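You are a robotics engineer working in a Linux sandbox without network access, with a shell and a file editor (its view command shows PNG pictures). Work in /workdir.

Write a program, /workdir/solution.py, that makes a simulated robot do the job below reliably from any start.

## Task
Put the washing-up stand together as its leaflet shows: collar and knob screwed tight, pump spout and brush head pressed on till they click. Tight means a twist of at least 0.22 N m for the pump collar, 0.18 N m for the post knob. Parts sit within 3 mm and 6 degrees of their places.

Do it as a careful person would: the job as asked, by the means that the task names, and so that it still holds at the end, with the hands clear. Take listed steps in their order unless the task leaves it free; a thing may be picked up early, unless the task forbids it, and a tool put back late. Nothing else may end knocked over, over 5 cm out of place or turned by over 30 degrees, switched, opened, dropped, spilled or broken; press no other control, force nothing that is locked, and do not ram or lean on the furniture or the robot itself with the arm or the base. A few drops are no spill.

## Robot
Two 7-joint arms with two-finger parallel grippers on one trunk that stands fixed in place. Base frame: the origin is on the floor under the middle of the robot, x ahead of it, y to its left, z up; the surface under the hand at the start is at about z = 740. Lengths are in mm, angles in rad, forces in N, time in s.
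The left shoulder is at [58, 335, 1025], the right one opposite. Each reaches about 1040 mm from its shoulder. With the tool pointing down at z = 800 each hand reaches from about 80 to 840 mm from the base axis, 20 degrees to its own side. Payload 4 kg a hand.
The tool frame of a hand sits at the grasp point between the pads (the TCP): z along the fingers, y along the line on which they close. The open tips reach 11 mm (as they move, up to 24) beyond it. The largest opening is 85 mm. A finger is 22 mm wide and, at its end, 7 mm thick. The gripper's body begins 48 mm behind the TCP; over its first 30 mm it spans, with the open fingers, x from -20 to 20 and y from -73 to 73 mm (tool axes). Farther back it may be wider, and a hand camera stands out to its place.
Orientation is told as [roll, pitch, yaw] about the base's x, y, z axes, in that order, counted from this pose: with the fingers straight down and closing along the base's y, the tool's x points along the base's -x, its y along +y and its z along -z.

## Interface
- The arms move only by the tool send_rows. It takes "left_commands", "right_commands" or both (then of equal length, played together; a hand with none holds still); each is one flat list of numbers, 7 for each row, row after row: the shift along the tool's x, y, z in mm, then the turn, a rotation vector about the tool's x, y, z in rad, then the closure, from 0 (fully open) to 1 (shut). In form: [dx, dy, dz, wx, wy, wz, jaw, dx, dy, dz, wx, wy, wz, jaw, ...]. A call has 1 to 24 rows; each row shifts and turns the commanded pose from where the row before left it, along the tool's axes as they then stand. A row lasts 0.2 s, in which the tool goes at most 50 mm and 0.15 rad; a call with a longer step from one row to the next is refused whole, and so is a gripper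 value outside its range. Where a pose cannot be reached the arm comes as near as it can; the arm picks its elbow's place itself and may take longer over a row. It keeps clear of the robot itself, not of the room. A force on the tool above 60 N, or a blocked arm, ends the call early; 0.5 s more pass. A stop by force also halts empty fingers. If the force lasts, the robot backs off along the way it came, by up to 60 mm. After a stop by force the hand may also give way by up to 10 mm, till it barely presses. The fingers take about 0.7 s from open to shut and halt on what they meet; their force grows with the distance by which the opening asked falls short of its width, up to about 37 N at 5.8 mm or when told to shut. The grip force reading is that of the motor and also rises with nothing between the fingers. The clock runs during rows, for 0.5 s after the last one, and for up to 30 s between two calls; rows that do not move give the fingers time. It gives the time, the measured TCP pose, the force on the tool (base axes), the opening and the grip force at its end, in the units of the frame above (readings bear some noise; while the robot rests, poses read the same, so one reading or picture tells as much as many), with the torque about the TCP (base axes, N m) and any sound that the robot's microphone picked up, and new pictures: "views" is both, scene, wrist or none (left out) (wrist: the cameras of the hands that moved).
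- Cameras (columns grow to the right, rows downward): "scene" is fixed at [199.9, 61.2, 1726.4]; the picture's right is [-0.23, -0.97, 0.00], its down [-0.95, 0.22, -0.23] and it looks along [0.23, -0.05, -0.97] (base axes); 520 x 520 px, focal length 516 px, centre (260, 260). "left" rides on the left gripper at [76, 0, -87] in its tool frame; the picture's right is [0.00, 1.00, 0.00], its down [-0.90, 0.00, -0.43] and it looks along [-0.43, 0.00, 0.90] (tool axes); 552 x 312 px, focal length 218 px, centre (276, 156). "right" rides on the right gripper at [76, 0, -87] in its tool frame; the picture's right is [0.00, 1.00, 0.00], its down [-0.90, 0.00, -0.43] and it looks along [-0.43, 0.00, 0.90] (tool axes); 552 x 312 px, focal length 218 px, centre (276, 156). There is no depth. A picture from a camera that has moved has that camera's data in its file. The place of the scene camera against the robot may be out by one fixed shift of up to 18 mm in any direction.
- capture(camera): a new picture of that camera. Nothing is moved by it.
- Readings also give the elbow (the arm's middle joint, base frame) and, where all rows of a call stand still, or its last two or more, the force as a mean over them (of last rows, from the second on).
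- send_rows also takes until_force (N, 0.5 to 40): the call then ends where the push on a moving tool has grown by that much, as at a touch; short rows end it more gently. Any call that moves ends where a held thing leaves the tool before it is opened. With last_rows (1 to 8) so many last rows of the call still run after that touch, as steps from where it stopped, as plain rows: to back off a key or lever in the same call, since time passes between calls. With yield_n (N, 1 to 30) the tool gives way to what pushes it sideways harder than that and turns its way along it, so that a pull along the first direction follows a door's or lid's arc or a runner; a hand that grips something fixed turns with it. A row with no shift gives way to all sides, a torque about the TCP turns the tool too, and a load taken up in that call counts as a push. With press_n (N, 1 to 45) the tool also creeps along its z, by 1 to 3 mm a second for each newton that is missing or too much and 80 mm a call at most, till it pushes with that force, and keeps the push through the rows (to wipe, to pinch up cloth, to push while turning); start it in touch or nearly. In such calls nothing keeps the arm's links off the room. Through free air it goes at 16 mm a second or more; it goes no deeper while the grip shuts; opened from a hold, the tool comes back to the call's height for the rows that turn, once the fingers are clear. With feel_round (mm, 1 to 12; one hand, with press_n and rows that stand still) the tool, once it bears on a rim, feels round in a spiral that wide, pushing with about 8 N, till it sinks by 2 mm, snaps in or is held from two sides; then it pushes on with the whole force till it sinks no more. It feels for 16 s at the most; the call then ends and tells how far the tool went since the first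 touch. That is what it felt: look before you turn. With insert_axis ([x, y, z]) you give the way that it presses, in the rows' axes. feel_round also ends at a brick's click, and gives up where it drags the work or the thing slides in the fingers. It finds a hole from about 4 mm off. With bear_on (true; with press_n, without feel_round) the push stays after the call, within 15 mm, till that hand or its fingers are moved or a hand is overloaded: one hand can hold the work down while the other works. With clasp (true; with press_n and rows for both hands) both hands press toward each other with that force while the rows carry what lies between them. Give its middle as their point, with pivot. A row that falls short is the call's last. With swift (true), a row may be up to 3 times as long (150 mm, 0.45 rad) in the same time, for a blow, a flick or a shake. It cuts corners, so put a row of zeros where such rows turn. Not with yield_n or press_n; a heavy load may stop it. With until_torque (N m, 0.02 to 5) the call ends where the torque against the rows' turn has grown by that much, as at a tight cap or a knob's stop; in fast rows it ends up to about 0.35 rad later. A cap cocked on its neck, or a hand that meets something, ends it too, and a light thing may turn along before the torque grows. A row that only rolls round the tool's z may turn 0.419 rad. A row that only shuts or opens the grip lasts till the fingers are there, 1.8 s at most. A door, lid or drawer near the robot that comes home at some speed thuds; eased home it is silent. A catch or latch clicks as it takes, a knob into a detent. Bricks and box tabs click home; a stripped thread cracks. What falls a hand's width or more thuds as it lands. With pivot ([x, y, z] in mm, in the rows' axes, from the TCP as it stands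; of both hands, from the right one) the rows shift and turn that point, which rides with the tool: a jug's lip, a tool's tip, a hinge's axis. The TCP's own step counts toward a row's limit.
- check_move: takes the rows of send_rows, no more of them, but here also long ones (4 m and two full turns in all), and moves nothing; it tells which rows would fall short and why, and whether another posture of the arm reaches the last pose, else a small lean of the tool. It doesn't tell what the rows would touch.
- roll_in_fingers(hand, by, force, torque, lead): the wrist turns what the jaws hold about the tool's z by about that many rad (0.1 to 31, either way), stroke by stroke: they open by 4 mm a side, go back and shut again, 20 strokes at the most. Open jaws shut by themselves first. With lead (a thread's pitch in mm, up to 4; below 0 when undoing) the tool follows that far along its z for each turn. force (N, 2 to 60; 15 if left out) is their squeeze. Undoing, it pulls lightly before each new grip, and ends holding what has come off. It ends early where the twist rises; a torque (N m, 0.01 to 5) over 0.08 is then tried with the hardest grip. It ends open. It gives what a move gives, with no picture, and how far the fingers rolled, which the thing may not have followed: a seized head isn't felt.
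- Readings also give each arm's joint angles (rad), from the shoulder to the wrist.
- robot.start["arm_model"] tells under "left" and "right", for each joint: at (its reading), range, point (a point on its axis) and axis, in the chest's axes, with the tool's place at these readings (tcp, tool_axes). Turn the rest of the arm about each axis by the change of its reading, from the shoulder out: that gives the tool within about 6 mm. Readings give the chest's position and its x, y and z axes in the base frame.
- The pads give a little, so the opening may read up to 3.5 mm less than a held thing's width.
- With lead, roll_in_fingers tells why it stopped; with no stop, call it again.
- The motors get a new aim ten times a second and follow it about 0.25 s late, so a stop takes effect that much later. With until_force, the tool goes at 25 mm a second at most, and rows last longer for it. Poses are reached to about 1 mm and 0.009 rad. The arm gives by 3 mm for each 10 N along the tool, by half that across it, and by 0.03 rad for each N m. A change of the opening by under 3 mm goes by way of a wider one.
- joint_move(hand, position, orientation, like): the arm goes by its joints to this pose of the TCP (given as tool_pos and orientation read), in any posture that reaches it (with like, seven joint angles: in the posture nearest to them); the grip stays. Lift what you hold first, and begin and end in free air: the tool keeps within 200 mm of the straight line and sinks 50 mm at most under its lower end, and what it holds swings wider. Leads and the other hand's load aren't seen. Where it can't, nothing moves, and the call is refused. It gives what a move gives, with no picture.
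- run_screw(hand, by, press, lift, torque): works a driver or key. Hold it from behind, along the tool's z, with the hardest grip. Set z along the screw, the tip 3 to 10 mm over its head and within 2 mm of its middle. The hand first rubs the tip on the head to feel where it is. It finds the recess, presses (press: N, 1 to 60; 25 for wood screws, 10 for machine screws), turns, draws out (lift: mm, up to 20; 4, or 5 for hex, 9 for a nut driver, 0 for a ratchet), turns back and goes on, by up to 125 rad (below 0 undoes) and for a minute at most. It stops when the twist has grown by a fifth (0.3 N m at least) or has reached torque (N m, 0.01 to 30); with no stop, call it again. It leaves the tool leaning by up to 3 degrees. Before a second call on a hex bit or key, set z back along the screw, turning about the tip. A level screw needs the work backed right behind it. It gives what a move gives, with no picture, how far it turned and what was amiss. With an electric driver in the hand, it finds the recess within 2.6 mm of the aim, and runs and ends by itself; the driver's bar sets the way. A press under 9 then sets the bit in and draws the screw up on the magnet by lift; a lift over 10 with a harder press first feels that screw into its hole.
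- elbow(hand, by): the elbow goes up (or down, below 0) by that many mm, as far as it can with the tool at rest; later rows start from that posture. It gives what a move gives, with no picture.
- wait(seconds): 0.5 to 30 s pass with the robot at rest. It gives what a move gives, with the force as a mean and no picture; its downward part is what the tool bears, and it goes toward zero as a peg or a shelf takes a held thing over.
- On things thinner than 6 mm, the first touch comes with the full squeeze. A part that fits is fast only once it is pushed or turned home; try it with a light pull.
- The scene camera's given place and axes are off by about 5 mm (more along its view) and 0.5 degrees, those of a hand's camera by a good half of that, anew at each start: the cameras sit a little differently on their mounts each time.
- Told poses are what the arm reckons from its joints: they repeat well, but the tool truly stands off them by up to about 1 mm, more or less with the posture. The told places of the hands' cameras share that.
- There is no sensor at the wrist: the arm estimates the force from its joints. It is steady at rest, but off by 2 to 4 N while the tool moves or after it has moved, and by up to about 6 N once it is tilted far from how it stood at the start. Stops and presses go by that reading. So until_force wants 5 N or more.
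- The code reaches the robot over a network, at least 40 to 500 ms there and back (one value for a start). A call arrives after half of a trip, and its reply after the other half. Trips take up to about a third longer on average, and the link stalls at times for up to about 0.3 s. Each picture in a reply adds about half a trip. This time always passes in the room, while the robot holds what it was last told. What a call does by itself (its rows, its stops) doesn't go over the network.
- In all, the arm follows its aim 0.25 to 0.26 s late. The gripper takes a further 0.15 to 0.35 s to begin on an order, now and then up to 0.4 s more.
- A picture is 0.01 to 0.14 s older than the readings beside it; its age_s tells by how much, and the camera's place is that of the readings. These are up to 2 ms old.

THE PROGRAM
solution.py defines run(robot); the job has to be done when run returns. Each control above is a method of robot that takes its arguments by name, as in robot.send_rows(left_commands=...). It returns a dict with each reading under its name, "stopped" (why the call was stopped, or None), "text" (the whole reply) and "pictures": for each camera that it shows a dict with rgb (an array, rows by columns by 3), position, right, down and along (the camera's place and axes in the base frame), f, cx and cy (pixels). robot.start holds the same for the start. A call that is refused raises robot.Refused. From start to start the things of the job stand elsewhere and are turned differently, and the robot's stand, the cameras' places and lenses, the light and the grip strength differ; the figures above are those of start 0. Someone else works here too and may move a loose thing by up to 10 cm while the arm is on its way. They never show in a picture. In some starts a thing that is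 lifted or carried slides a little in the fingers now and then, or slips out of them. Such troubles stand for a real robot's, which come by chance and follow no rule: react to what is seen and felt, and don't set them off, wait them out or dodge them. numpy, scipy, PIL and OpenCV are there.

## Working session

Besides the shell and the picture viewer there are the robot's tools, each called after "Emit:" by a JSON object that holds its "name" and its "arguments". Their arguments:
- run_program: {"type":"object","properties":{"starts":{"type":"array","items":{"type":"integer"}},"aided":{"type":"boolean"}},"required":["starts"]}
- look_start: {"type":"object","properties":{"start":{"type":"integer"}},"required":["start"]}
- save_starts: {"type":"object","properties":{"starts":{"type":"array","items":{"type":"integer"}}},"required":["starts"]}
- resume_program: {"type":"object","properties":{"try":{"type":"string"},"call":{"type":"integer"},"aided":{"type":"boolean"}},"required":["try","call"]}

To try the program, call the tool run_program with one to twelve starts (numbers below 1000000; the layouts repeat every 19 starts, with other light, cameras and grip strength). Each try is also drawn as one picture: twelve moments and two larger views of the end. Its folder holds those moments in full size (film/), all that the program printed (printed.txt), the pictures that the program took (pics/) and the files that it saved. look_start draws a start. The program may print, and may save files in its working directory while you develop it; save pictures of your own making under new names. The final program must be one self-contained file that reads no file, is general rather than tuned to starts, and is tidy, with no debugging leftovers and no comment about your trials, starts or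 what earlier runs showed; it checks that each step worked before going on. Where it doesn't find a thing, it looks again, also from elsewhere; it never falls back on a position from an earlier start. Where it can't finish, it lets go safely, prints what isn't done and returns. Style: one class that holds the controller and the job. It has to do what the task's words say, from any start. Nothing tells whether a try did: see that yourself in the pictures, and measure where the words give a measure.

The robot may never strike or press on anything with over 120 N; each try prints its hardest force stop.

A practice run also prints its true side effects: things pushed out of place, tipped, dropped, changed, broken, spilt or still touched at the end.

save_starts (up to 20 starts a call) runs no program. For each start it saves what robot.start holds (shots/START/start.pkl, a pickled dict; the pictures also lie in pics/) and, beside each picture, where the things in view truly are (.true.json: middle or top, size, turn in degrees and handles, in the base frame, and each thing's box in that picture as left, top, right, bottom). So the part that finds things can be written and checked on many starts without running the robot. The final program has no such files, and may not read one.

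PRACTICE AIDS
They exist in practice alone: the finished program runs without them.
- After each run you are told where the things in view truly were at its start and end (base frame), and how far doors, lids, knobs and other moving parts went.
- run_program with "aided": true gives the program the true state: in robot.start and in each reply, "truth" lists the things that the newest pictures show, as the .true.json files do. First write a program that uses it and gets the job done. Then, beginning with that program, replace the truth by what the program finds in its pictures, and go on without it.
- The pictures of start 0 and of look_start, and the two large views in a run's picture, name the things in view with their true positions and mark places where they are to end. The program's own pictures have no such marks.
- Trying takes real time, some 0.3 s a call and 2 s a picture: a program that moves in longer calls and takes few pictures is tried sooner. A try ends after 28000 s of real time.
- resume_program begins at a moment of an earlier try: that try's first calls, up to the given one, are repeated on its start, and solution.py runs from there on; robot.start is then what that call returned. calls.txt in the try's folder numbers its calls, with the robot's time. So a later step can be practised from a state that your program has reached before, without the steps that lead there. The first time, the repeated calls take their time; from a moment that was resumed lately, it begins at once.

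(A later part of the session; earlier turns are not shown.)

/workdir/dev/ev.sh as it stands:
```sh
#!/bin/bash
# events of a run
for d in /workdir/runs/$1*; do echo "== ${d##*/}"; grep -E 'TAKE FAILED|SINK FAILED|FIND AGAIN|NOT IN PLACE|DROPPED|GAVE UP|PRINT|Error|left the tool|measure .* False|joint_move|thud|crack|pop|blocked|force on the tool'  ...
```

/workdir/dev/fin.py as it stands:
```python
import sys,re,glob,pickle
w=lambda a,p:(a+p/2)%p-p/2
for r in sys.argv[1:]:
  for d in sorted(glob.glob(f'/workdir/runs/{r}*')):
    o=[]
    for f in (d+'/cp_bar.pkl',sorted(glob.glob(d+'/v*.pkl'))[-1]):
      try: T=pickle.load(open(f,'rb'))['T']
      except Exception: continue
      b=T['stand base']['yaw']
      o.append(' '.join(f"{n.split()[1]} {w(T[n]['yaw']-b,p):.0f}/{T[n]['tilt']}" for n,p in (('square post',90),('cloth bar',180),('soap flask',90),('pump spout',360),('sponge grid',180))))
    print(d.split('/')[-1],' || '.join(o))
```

```bash
cd /workdir && ls runs | tail -5 && wc -l src/*.py
```

```text
026_start83
026_start84
026_start86
026_start92
026_start94
  260 src/a_geom.py
   79 src/ab_parts.py
  164 src/b_fit.py
  172 src/c_find.py
  178 src/d_arm.py
  229 src/e_control.py
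  189 src/f_job.py
  194 src/g_grasp.py
  205 src/h_fit.py
 1670 total
```

```bash
cd /workdir && dev/ev.sh 026 | head -80; grep -c leant runs/026*/log.txt; python3 dev/fin.py 026
```

```text
== 026_start51
#2 6s joint_move r
#3 8s joint_move r
#4 10s joint_move r
#5 12s joint_move r
#8 27s joint_move l
#17 49s joint_move l
#18 51s joint_move l
#19 53s joint_move l
#33 78s joint_move l
#40 95s joint_move r
#41 97s joint_move r
#42 99s joint_move r
#43 101s joint_move r
#44 103s joint_move r
== 026_start81
#9 28s joint_move l
#10 30s joint_move l
#11 32s joint_move l
#16 39s joint_move l
#30 59s joint_move l
#58 138s joint_move r
#59 139s joint_move r
#60 141s joint_move r
#80 178s joint_move l
#81 179s joint_move l
#82 181s joint_move l
#88 190s joint_move l
#89 192s joint_move l
FIND AGAIN flask at [611.4 288.9 787. ] y78.3 l0.0 | err [-44.6 -65.1 -0. ] y169.0 l0
== 026_start82
#9 30s joint_move l
#10 32s joint_move l
#11 34s joint_move l
#16 42s joint_move l
#17 44s joint_move l
#31 68s joint_move l
#32 70s joint_move l
#63 160s joint_move r
#64 162s joint_move r
#65 164s joint_move r
#66 165s joint_move r
#71 176s joint_move r
#72 178s joint_move r
#73 180s joint_move r
== 026_start83
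#11 29s joint_move l
#12 30s joint_move l
#26 52s joint_move l
#54 133s joint_move r
#55 135s joint_move r
#56 137s joint_move r
#64 151s joint_move r
#65 153s joint_move r
#66 155s joint_move r
#67 156s joint_move r
#77 178s joint_move l
#78 180s joint_move l
#79 182s joint_move l
#118 243s joint_move l
== 026_start84
#2 5s joint_move r
#3 7s joint_move r
#4 8s joint_move r
#5 10s joint_move r
#6 12s joint_move r
#16 37s joint_move l
#17 38s joint_move l
#18 40s joint_move l
#19 42s joint_move l
#33 61s joint_move l
#34 63s joint_move l
#41 79s joint_move r
#42 80s joint_move r
#43 82s joint_move r
== 026_start86
#4 10s joint_move l
#5 12s joint_move l
#6 13s joint_move l
#16 39s joint_move l
runs/026_start51/log.txt:0
runs/026_start81/log.txt:0
runs/026_start82/log.txt:0
runs/026_start83/log.txt:0
runs/026_start84/log.txt:0
runs/026_start86/log.txt:0
runs/026_start92/log.txt:0
runs/026_start94/log.txt:0
026_start51 post 0/0 bar 0/0 flask 1/0 spout -1/0 grid 0/0 || post -1/0 bar -2/0 flask 1/0 spout -1/0 grid 0/0
026_start81 post 0/0 bar 0/0 flask 1/0 spout -1/0 grid 0/0 || post -2/0 bar -2/0 flask 1/0 spout -1/0 grid 0/0
026_start82 post 0/0 bar 1/0 flask 1/0 spout 0/0 grid 0/0 || post -2/0 bar -2/0 flask 1/0 spout 1/0 grid 0/0
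026_start83 post 0/0 bar 0/0 flask 1/0 spout -1/0 grid 0/0 || post -2/0 bar -2/0 flask 1/0 spout -1/0 grid 0/0
026_start84 post 0/0 bar 0/0 flask 1/0 spout 1/0 grid 0/0 || post -2/0 bar -2/0 flask 1/0 spout 1/0 grid 0/0
026_start86 post 0/0 bar 0/0 flask 1/0 spout 0/0 grid 0/0 || post 1/0 bar 0/0 flask 1/0 spout 0/0 grid 0/0
026_start92 post 0/0 bar 0/0 flask 0/0 spout -1/0 grid 0/0 || post -2/0 bar -2/0 flask 0/0 spout -1/0 grid 0/0
026_start94 post 0/0 bar 0/0 flask 2/0 spout 0/0 grid 0/0 || post -1/0 bar -2/0 flask 2/0 spout 0/0 grid 0/0
```

```bash
cd /workdir && cat dev/build.sh && cat src/a_geom.py src/ab_parts.py src/b_fit.py
```

```text
#!/bin/bash
# build.sh [devfile [checkpoint.pkl]]
cd /workdir
if [ -n "$1" ]; then
python3 - "$2" > /tmp/state.py <<'P'
import sys,base64,pickle
f=sys.argv[1]
if f:
    st=pickle.load(open('/workdir/shots/0/start.pkl','rb'))
    st={'arm_model':st['arm_model'],'pictures':{k:{a:b for a,b in v.items() if a!='rgb'} for k,v in st['pictures'].items()}}
    print('STATE =',base64.b64encode(open(f,'rb').read())); print('START =',base64.b64encode(pickle.dumps(st)))
    print('resume at call',pickle.load(open(f,'rb'))['misc']['ncall'],file=sys.stderr)
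else: print('STATE = None')
P
cat $(LC_ALL=C ls src/*.py) dev/hooks.py /tmp/state.py $1 > solution.py; else cat $(LC_ALL=C ls src/*.py) > solution.py; fi
python3 -m py_compile solution.py && wc -l solution.py
"""Assembles the washing-up stand with two arms, guided by the hand cameras.

Every part is known by its shape alone. It is found by matching that shape to
the edges and colours in the pictures, is measured again from close by just
before it is used, and is checked in the hand and once more in its place.
Lengths are in mm, angles in rad, forces in N; a pose is a 4 x 4 matrix.
"""
from contextlib import suppress
from copy import copy
from itertools import accumulate, product
from operator import attrgetter
from types import SimpleNamespace as Record

import cv2
import numpy as np
from scipy import ndimage
from scipy.spatial.transform import Rotation
from scipy.special import expit

DEG = np.pi / 180
TABLE = 740.0
UP = np.array([0.0, 0.0, 1.0])
TOOL_DOWN = np.diag([-1.0, 1.0, -1.0])
HOLE_OVERRUN = 0.5  # holes stand this far out of the face that they open
EDGE_SPREAD = 1.0  # pixels
BELIEF, COST = attrgetter("belief"), attrgetter("cost")

# How freely a pose may change in a fit: three shifts, then three turns.
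MOUNT_SLACK = np.array([3, 3, 3, 0.4 * DEG, 0.4 * DEG, 0.4 * DEG])
ON_TABLE = np.array([20, 20, 0, 0, 0, 0.5])
CLOSE_BY = np.array([10, 10, 0.4, 0, 0, 0.2])
LEANING = np.array([10, 10, 0.4, 0.03, 0.03, 0.2])
SEATED = np.array([1.5, 1.5, 0, 0, 0, 0.05])
ANYHOW = np.array([10, 10, 10, 0.05, 0.05, 0.2])
GRIPPED = np.array([1, 0.5, 0, 0, 0, 0.1])
SLID = np.array([5, 0.3, 5, 0, 0.1, 0.1])
TUMBLED = np.array([10, 10, 10, 0.4, 0.4, 0.4])
SWAYING = np.array([0, 0, 0, 0.01, 0.015, 0])  # added for tall parts
HOPS = np.array([6, 6, 6, 0.5, 0.5, 0.5])  # between the poses from which a wide fit sets out

STEPS = ("flask", "grid", "pot", "insert", "handle", "collar", "spout", "head", "post", "bar", "knob")
SEARCH_ORDER = ("block", "leaflet", "post", "flask", "handle", "pot", "head", "grid", "bar", "spout",
                "knob", "insert", "collar")
PACKED = {"insert": 4, "post": 30}  # how high these stand in the packing block
SEEN, SURE, CERTAIN, CLEARLY_BETTER = 0.4, 0.7, 0.9, 0.08  # on the scale of belief, 0 to 1
ROUND_STEP = 15 * DEG  # how finely the ways round a round part are tried
ANY_TILT = np.radians(sorted(range(-180, 180, 10), key=abs))
ANY_YAW = np.radians(range(0, 360, 30))
OPEN_WIDE, OPEN_ENOUGH, OPEN_BARELY = 24, 14, 6  # openings beyond a part's width
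HOVER = 22
ARM_GIVE = 0.3  # mm for each N along the tool
LIGHT_PUSH = 8
STROKE = 2.4  # the wrist's turn between two grips when screwing
NEAR_ENOUGH, SQUARE_ENOUGH = 3, 6 * DEG


# ---------------------------------------------------------------- geometry

def pose(xyz=(0, 0, 0), rot=None):
    out = np.eye(4)
    out[:3, 3] = xyz
    if rot is not None:
        out[:3, :3] = rot
    return out


def turn(vector):
    return Rotation.from_rotvec(vector).as_matrix()


def turn_vector(rot):
    return Rotation.from_matrix(rot[:3, :3]).as_rotvec()


def about_z(angle):
    c, s = np.cos(angle), np.sin(angle)
    return np.array([[c, -s, 0], [s, c, 0], [0, 0, 1]])


def about_y(angle):
    c, s = np.cos(angle), np.sin(angle)
    return np.array([[c, 0, s], [0, 1, 0], [-s, 0, c]])


def inverse(frame):
    return pose(-frame[:3, :3].T @ frame[:3, 3], frame[:3, :3].T)


def carry(frame, points):
    return np.asarray(points, float) @ frame[:3, :3].T + frame[:3, 3]


def shifted(frame, by):
    return pose(frame[:3, 3] + by, frame[:3, :3])


def unit(vectors):
    return vectors / np.maximum(np.linalg.norm(vectors, axis=-1, keepdims=True), 1e-9)


def wrap(angle, period=2 * np.pi):
    return (angle + period / 2) % period - period / 2


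def yaw_of(frame):
    return np.arctan2(-frame[0, 1], frame[1, 1])


def lean_of(frame):
    return np.arccos(np.clip(frame[2, 2], -1, 1))


def on_side(frame):
    return abs(frame[2, 2]) < 0.95


# ------------------------------------------------------------------ shapes

def box(sx, sy, z0, z1, colour=None, at=(0, 0), hole=False, fillet=0):
    return Record(round=False, colour=colour, hole=hole, fillet=fillet,
                  lo=np.array([at[0] - sx / 2, at[1] - sy / 2, z0]),
                  hi=np.array([at[0] + sx / 2, at[1] + sy / 2, z1]))


def lathe(profile, colour=None, at=(0, 0), hole=False):
    """A round solid from (radius, height) pairs, heights rising."""
    r, z = np.array(profile, float).T
    solid = box(2 * r.max(), 2 * r.max(), z[0], z[-1], colour, at, hole)
    solid.round, solid.r, solid.z, solid.at = True, r, z, np.array([*at, 0.0])
    return solid


def disc(radius, z0, z1, colour=None, at=(0, 0), hole=False):
    return lathe([(radius, z0), (radius, z1)], colour, at, hole)


def solid_distance(solid, points):
    x, y, z = points[..., 0], points[..., 1], points[..., 2]
    gaps = [np.maximum(solid.lo[2] - z, z - solid.hi[2])]
    if solid.round:
        gaps.append(np.hypot(x - solid.at[0], y - solid.at[1]) - np.interp(z, solid.z, solid.r))
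    else:
        gaps.append(np.maximum(solid.lo[0] - x, x - solid.hi[0]))
        gaps.append(np.maximum(solid.lo[1] - y, y - solid.hi[1]))
    outside = np.sqrt(sum(np.maximum(g + solid.fillet, 0) ** 2 for g in gaps))
    return outside + np.minimum(np.maximum.reduce(gaps), -solid.fillet)


def distance(shape, points):
    """Signed distance from points, given in the shape's frame, to the shape."""
    out = np.minimum.reduce([solid_distance(s, points) for s in shape if not s.hole])
    for solid in shape:
        if solid.hole:
            out = np.maximum(out, -solid_distance(solid, points))
    return out


def bounds(shape):
    return (np.min([s.lo for s in shape if not s.hole], axis=0),
            np.max([s.hi for s in shape if not s.hole], axis=0))


def corners(shape):
    return np.array([[x, y, z] for s in shape for x in (s.lo[0], s.hi[0])
                     for y in (s.lo[1], s.hi[1]) for z in (s.lo[2], s.hi[2])])


def ray_span(lo, hi, points, rays):
    """Where rays from the points enter and leave a box."""
    rays = np.where(np.abs(rays) < 1e-9, 1e-9, rays)
    a, b = (lo - points) / rays, (hi - points) / rays
    return np.maximum(np.minimum(a, b).max(1), 0), np.maximum(a, b).min(1)


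def hidden(shape, points, eye):
    """Which points the shape hides from the eye, all in the shape's frame."""
    rays = unit(eye - points)
    out = np.zeros(len(points), bool)
    holes = [s for s in shape if s.hole]
    for solid in shape:
        if solid.hole:
            continue
        near, far = ray_span(solid.lo + 0.1, solid.hi - 0.1, points, rays)
        far = np.minimum(far, np.linalg.norm(eye - points, axis=1))
        test = (far > near) & ~out
        if not (solid.round or solid.fillet or holes):
            out |= test
        elif test.any():
            steps = near[test, None] + (far - near)[test, None] * np.linspace(0.03, 1, 16) ** 1.5
            along = points[test, None] + steps[..., None] * rays[test, None]
            out[test] = (distance([solid] + holes, along) < -0.09).any(1)
    return out


def segment(a, b, spacing):
    length = np.linalg.norm(b - a)
    count = int(np.clip(length / spacing, 1, 40))
    margin = min(0.5, max(0.5 / count, 0.8 * spacing / length))
    return (a + np.linspace(margin, 1 - margin, count)[:, None] * (b - a),
            np.tile((b - a) / length, (count, 1)))


def solid_edges(solid, eye, spacing):
    """Points and tangents along a solid's creases and its outline."""
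    heights = (0, solid.hi[2] - HOLE_OVERRUN) if solid.hole else (solid.lo[2], solid.hi[2])
    if not solid.round:
        ends = np.array([solid.lo + solid.fillet, solid.hi - solid.fillet])
        ends[:, 2] = np.clip(ends[:, 2], *heights)
        for axis in range(3):
            for i, j in ((0, 0), (0, 1), (1, 0), (1, 1)):
                a, b = (ends[np.roll([k, i, j], axis), [0, 1, 2]] for k in (0, 1))
                out = unit(np.cross(b - a, eye - a)) if solid.fillet else 0
                for offset in {solid.fillet, -solid.fillet}:
                    yield segment(a + offset * out, b + offset * out, spacing)
        return
    to_eye = eye - solid.at
    for k, (r, z) in enumerate(zip(solid.r, np.clip(solid.z, *heights))):
        angle = np.linspace(0, 2 * np.pi, 4 * max(2, int(np.pi * r / 2 / spacing)), endpoint=False)
        out = np.column_stack([np.cos(angle), np.sin(angle), 0 * angle])
        if 0 < k < len(solid.z) - 1 and not solid.hole:
            below, above = (out @ to_eye - r > flare * (eye[2] - z)
                            for flare in (np.diff(solid.r) / np.diff(solid.z))[k - 1:k + 1])
            out = out[below != above]
        yield solid.at + r * out + z * UP, np.cross(UP, out)
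    if solid.hole:
        return
    for r0, r1, z0, z1 in zip(solid.r, solid.r[1:], solid.z, solid.z[1:]):
        cosine = (r0 + (r1 - r0) * (eye[2] - z0) / (z1 - z0)) / max(np.hypot(*to_eye[:2]), 1e-6)
        for side in (-1, 1) if abs(cosine) < 0.95 else ():
            out = about_z(np.arctan2(to_eye[1], to_eye[0]) + side * np.arccos(cosine))[:, 0]
            yield segment(solid.at + r0 * out + z0 * UP, solid.at + r1 * out + z1 * UP, spacing)


def surface(shape, spacing):
    """Points spread over the shape's outer faces, and the colour at each."""
    def steps(a, b):
        return np.linspace(a, b, max(2, int(np.ceil((b - a) / spacing)) + 1))

    points, colours = [], []
    for solid in (s for s in shape if not s.hole):
        if solid.round:
            rings = [(np.interp(z, solid.z, solid.r), z) for z in steps(solid.z[0], solid.z[-1])]
            rings += [(r, solid.z[end]) for end in (0, -1) for r in steps(0, solid.r[end])[:-1]]
            own = np.array([solid.at + [r * np.cos(a / r), r * np.sin(a / r), z]
                            for r, z in np.add(rings, 1e-6) for a in steps(0, 2 * np.pi * r)[:-1]])
        else:
            own = np.stack(np.meshgrid(*map(steps, solid.lo, solid.hi)), -1).reshape(-1, 3)
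        own = own[np.abs(distance(shape, own)) < 0.15]
        points.append(own)
        colours += [solid.colour] * len(own)
    return np.concatenate(points), np.array(colours)


def visible_edges(shape, eye, spacing):
    runs = [run for solid in shape for run in solid_edges(solid, eye, spacing)]
    points, tangents = (np.concatenate(column) for column in zip(*runs))
    line = np.concatenate([np.full(len(run[0]), k) for k, run in enumerate(runs)])
    keep = np.abs(distance(shape, points)) < 0.15
    keep[keep] = ~hidden(shape, points[keep], eye)
    return points[keep], tangents[keep], line[keep]


# ------------------------------------------------------------------- parts

def part(name, shape, symmetry, on=None, seat=(0, 0, 0), width=0, low=0, depth=0, bite=19,
         spins=None, tilts=(0, -10, 10, -20, 20), slides=(0,), rests=((0, 0), (90, 0), (180, 0)),
         loose=0, lead=0, twist=0):
    """A part, with its origin under its middle.

    symmetry: the least turn that leaves it the same (0: round). It belongs at
    seat in the frame of the part named by on, and goes in by depth to get
    there; the last of that way, loose, is pressed or, given a lead and a
    twist, screwed. It is gripped across width; the pads stay above the height
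    low, and its axis crosses them bite from their tips. The hand may spin round
    that axis, tilt about its closing line and slide across both. rests: the
    ways in which the part can lie on the table, as its lean and its spin, the
    usual one first. These turns are in degrees.
    """
    cloud, colours = surface(shape, 6 if width else 10)
    middle, turns = np.mean(bounds(shape), axis=0) * UP, np.arange(0, 2 * np.pi - 0.01, symmetry or ROUND_STEP)
    rests = [about_y(lean) @ about_z(spin) for lean, spin in np.radians(rests)]
    return Record(name=name, shape=shape, cloud=cloud, colours=colours, middle=middle, on=on, seat=pose(seat),
                  symmetry=symmetry, flat=0 < symmetry < 2 * np.pi, turns=[pose(rot=about_z(a)) for a in turns],
                  width=width, low=low, depth=depth, bite=bite, loose=loose, lead=lead, twist=twist,
                  spins=turns if spins is None else np.radians(spins), tilts=np.radians(tilts), slides=slides,
                  rests=[pose(-np.append(rot[:2] @ middle, (cloud @ rot[2]).min()), rot) for rot in rests],
                  sway=SWAYING * (low > 50), pose=None, held=False, fitted=False, slack=ON_TABLE, pivot=np.zeros(3))


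def make_parts():
    full, half, quarter = 2 * np.pi, np.pi, np.pi / 2
    slants = (0, -10, 10, -20, 20, -30, 30, -42, 42)
    parts = [
        part("base", [box(249.7, 119.7, 0, 26, "beige"),
                      box(53.5, 53.5, 12.3, 26.5, at=(-85, -12), hole=True),
                      box(73.7, 49.6, 19.6, 26.5, at=(0, -24), hole=True),
                      disc(23.8, 11.5, 26.5, at=(85, -14), hole=True),
                      box(16.6, 16.6, 6, 26.5, at=(0, 36), hole=True)], full, rests=[(0, 0)]),
        part("block", [box(104, 48, 0, 70, "wood")], half, rests=[(0, 0)]),
        part("leaflet", [box(420, 297, -1, 0, "paper")], full, rests=[(63, 90)]),
        part("flask", [box(51.3, 51.3, 0, 79.8, "green", fillet=3), disc(14.9, 79.8, 94, "green"),
                       lathe([(8.3, 4), (8.3, 92.5), (10.7, 94.5)], hole=True)],
             quarter, "base", (-85, -12, 12), width=52, low=38, depth=14),
        part("grid", [box(71.7, 47.8, 0, 16, "brown")]
             + [box(5, 34.5, -0.5, 16.5, at=(12 * k, 0), hole=True) for k in range(-2, 3)],
             half, "base", (0, -24, 20), width=48, low=8, depth=6, bite=6,
             tilts=(0, -10, 10), slides=(0, -10, 10, -20, 20), rests=[(0, 0), (90, 0), (90, 90)]),
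        part("pot", [disc(22.8, 0, 42, "green"), lathe([(15.7, 7.3), (15.7, 40.2), (17.9, 42.5)], hole=True)],
             0, "base", (85, -14, 12), width=45.6, low=17, depth=14, bite=12),
        part("insert", [disc(3, 0, 46, "white"), lathe([(4, 46), (8, 56), (8, 77)], "white"),
                        disc(13.9, 77, 80.2, "white"), disc(7.1, 80.2, 96.3, "white"),
                        lathe([(4, 96.3), (4, 106.5), (3.2, 108)], "steel")],
             0, "flask", (0, 0, 16), width=15, low=81.5, depth=78, bite=8, tilts=slants, rests=[(82, 0)]),
        part("handle", [lathe([(14.8, 0), (14.8, 32), (9, 50), (10.8, 108.8), (7, 112)], "wood"),
                        lathe([(5.4, 112), (5.4, 118.7), (4.2, 121.3)], "wood")],
             0, "pot", (0, 0, 7.6), width=21.2, low=70, depth=35, rests=[(0, 0), (93, 0)]),
        part("collar", [lathe([(18.9, 0), (18.9, 14), (19.4, 16)], "steel"), disc(7.7, 12, 16.5, hole=True),
                        disc(15.5, -0.5, 13.5, hole=True)],
             0, "flask", (0, 0, 84), width=38.8, low=2.5, depth=41, bite=7, tilts=(0,),
             loose=7.5, lead=2.5, twist=0.22),
        part("spout", [lathe([(11.8, 0), (11.8, 20.7), (9.3, 24.2)], "black"),
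                       box(8, 26, 17, 22.3, "black", at=(0, -22.7)), disc(4.3, -0.5, 12, hole=True)],
             full, "collar", (0, 0, 28), width=24, low=2.5, depth=12, bite=10, loose=7,
             spins=(90, 270, 70, 110, 250, 290), rests=[(0, 0), (90, 13), (90, 167), (180, 0)]),
        part("head", [disc(20.9, 0, 16.5, "wood"), lathe([(18.7, 16.5), (21.2, 36.2)], "straw"),
                      disc(5.3, -0.5, 11, hole=True)],
             0, "handle", (0, 0, 110.3), width=42, low=2.5, depth=11, bite=7, loose=5),
        part("post", [box(15.6, 15.6, 0, 170.5, "brown"), box(9.8, 9.8, 170.5, 181.3, "brown"),
                      disc(2.5, 181.3, 194, "steel")],
             quarter, "base", (0, 36, 6), width=16, low=130, depth=20, tilts=slants, rests=[(90, 0)]),
        part("bar", [box(149.7, 21.7, 0, 12, "brown"), box(10.6, 10.6, -0.5, 12.5, hole=True),
                     disc(4, 12, 26, "steel", at=(66, 0)), disc(4, 12, 26, "steel", at=(-66, 0))],
             half, "post", (0, 0, 170), width=22, low=2, depth=24, bite=6,
             tilts=(0, -10, 10), slides=(0, -15, 15, -30, 30, -45, 45), rests=[(0, 0), (90, 90), (153, 90), (180, 0)]),
        part("knob", [lathe([(13, 0), (13, 15.4), (10.3, 19)], "black"), disc(3, -0.5, 13, hole=True)],
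             0, "bar", (0, 0, 12), width=27, low=2.5, depth=12, bite=7, tilts=(0,),
             loose=6, lead=1, twist=0.18),
    ]
    return {p.name: p for p in parts}


# ------------------------------------------------------ fitting to pictures

def finger_tip(gap):
    """How far the finger tips reach beyond the TCP at an opening."""
    return 24.3 - 57 + np.sqrt(57 ** 2 - (gap / 2 - 5.5) ** 2)


def finger_shape(gap):
    tip, shape = finger_tip(gap), [box(42, 146, -82, -48)]
    for side in (-1, 1):
        shape += [box(23, 8, -48, tip, at=(0, side * (gap / 2 + 4))),
                  box(23, 16, -48, tip - 6, at=(0, side * (gap / 2 + 8))),
                  box(40, 34, -60, tip - 38, at=(0, side * (gap / 2 + 17))),
                  box(40, 70 - gap / 2, -60, tip - 54, at=(0, side * (gap / 4 + 35)))]
    return shape


def camera_of(view):
    return view.tool @ view.hand.mount


def project(view, points):
    local = carry(inverse(camera_of(view)), points)
    depth = np.maximum(local[..., 2:], 1.0)
    return view.focal * local[..., :2] / depth + view.centre, local


def sample(image, pixels):
    pixels = pixels.astype(np.float32)
    return cv2.remap(image, pixels[..., 0], pixels[..., 1], cv2.INTER_LINEAR,
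                     borderMode=cv2.BORDER_REPLICATE)


def in_sight(view, points, others):
    """Which points lie in the picture, hidden neither by the fingers nor by other things."""
    pixels, local = project(view, points)
    keep = (local[:, 2] > 20) & np.all((pixels > 4) & (pixels < view.size - 5), axis=1)
    eye = camera_of(view)[:3, 3]
    for shape, frame in [(view.fingers, view.tool)] + [(o.shape, place_in(o, view)) for o in others]:
        if keep.any():
            back = inverse(frame)
            keep[keep] = ~hidden(shape, carry(back, points[keep]), carry(back, eye))
    return keep


def place_in(thing, view):
    """A held thing's pose is counted from the tool, any other from the robot's base."""
    return view.tool @ thing.pose if thing.held else thing.pose


def match_edges(thing, view, others, reach):
    """Seeks a picture edge within reach pixels of each visible model edge point."""
    frame, camera = place_in(thing, view), camera_of(view)
    eye = carry(inverse(frame), camera[:3, 3])
    spacing = 2.5 * max(np.linalg.norm(eye - thing.middle), 60) / view.focal
    model, tangents, line = visible_edges(thing.shape, eye, spacing)
    keep = in_sight(view, carry(frame, model), [o for o in others if o.name != thing.name])
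    if keep.sum() < 4:
        return None
    model, tangents, line = model[keep], tangents[keep], line[keep]
    pixels = project(view, carry(frame, model))[0]
    ahead = project(view, carry(frame, model + tangents * spacing / 10))[0] - pixels
    length = np.minimum(np.linalg.norm(ahead, axis=1) * 10 / 2.5, 1)
    ahead = unit(ahead)
    normals = np.column_stack([-ahead[:, 1], ahead[:, 0]])

    apart = pixels[None] - pixels[:, None]
    across = np.abs(np.einsum("ijk,ik->ij", apart, normals))
    beside = ((np.abs(np.einsum("ijk,ik->ij", apart, ahead)) < 4) & (np.abs(ahead @ ahead.T) > 0.85)
              & (line[None] != line[:, None]))
    room = np.where(beside, across, 99).min(1)

    offsets = np.arange(-2 * round(reach) - 4, 2 * round(reach) + 5) / 2
    scan = pixels[:, None] + offsets[None, :, None] * normals[:, None]
    profile = sum(sample(view.image, scan + side * ahead[:, None]) for side in (-1, 0, 1)) / 3
    slope = 2 * ndimage.gaussian_filter1d(profile, 1.5, axis=1, order=1, mode="nearest")
    strength = np.linalg.norm(slope, axis=2)
    before, middle, after = strength[:, 2:-4], strength[:, 3:-3], strength[:, 4:-2]
    peaks = (middle >= before) & (middle > after)
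    merit = peaks * middle / (middle + 12) * np.exp(-0.5 * (offsets[3:-3] / (0.8 * reach)) ** 2)
    rows, best = np.arange(len(model)), merit.argmax(1)
    a, b, c = before[rows, best], middle[rows, best], after[rows, best]
    found = offsets[3:-3][best] + 0.25 * np.clip((c - a) / np.maximum(2 * b - a - c, 1e-6), -1, 1)
    clear = peaks[rows, best] * np.clip((b - view.noise) / (3 * view.noise), 0, 1)
    return Record(thing=thing, view=view, model=model, normals=normals, line=line, miss=found,
                  goal=pixels + found[:, None] * normals, clear=clear,
                  weight=length * np.clip((room - 1) / 3, 0.1, 1))


def fit(things, views, others=(), reaches=(5, 3, 2, 2), hand=None):
    """Moves the things, and the hand's camera mount if given, till the edges agree.

    A thing's slack gives the spread of its six motions about its present pose:
    three shifts, and three turns about its pivot.
    """
    spread = np.concatenate([t.slack for t in things] + ([MOUNT_SLACK] if hand else []))
    prior, moved = 1 / np.maximum(spread, 1e-6) ** 2, np.zeros(len(spread))
    everything = list(things) + [o for o in others if all(o.name != t.name for t in things)]
    for reach in reaches:
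        matches = [(k, match_edges(thing, view, everything, reach))
                   for k, thing in enumerate(things) for view in views]
        for scale in (0.8 * reach, 0.5 * reach, 0.3 * reach, 0.25 * reach):
            normal, pull = np.diag(prior), -prior * moved
            for k, match in matches:
                if match is None:
                    continue
                view, frame = match.view, place_in(match.thing, match.view)
                points, camera = carry(frame, match.model), camera_of(view)
                pixels, local = project(view, points)
                error = np.sum((match.goal - pixels) * match.normals, axis=1)
                lateral = np.sum(match.normals * local[:, :2], axis=1) / local[:, 2]
                slope = np.column_stack([match.normals, -lateral]) * (view.focal / local[:, 2:])
                slope = slope @ camera[:3, :3].T
                axes = view.tool[:3, :3] if match.thing.held else np.eye(3)
                arm = points - carry(frame, match.thing.pivot)
                columns, index = [slope @ axes, np.cross(arm, slope) @ axes], np.arange(6) + 6 * k
                if hand:
                    axes, arm = view.tool[:3, :3], points - camera[:3, 3]
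                    columns += [-slope @ axes, -np.cross(arm, slope) @ axes]
                    index = np.r_[index, np.arange(6) + 6 * len(things)]
                rows = np.hstack(columns)
                weight = match.weight * match.clear / (1 + (error / scale) ** 2) ** 1.5 / EDGE_SPREAD ** 2
                normal[np.ix_(index, index)] += rows.T @ (weight[:, None] * rows)
                pull[index] += rows.T @ (weight * error)
            step = np.linalg.solve(normal, pull)
            moved += step
            for thing, own in zip(things, step.reshape(-1, 6)):
                thing.pose = nudged(thing.pose, own, thing.pivot)
            if hand:
                hand.mount = nudged(hand.mount, step[-6:], np.zeros(3))


def nudged(frame, step, pivot):
    rot = turn(step[3:]) @ frame[:3, :3]
    return pose(carry(frame, pivot) + step[:3] - rot @ pivot, rot)


def edge_tally(thing, views, others):
    """How much of the thing's visible edges the pictures bear out, and how much there is of them."""
    matches = [m for m in (match_edges(thing, view, others, 2) for view in views) if m]
    return (sum(np.sum(m.weight * m.clear * np.exp(-0.5 * m.miss ** 2)) for m in matches),
            sum(m.weight.sum() for m in matches))


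def edge_support(thing, views, others):
    agree, total = edge_tally(thing, views, others)
    return agree / (total + 2)


def make_view(picture, hand, tool, gap):
    rgb = picture["rgb"].astype(np.float32)
    image = rgb @ np.array([[0.577, 1.1, 0.6], [0.577, -1.1, 0.6], [0.577, 0, -1.2]], np.float32)
    slope = np.linalg.norm(ndimage.gaussian_filter(image, (1, 0.85, 0), order=(0, 1, 0)), axis=2)
    fingers = [box(*(s.hi - s.lo + 3)[:2], s.lo[2], s.hi[2] + 1.5, at=(s.hi + s.lo)[:2] / 2)
               for s in finger_shape(gap)]
    view = Record(hand=hand, tool=tool, rgb=rgb, image=image, fingers=fingers, focal=picture["f"],
                  centre=np.array([picture["cx"], picture["cy"]]) - 0.5, size=np.array(rgb.shape[1::-1]),
                  noise=max(1.0, 1.3 * np.median(slope)), likeness={}, free=np.ones(rgb.shape[:2], np.float32))
    for solid in fingers:
        outline = project(view, carry(tool, corners([solid])))[0]
        cv2.fillConvexPoly(view.free, cv2.convexHull(outline.round().astype(np.int32)), 0)
    return view
```

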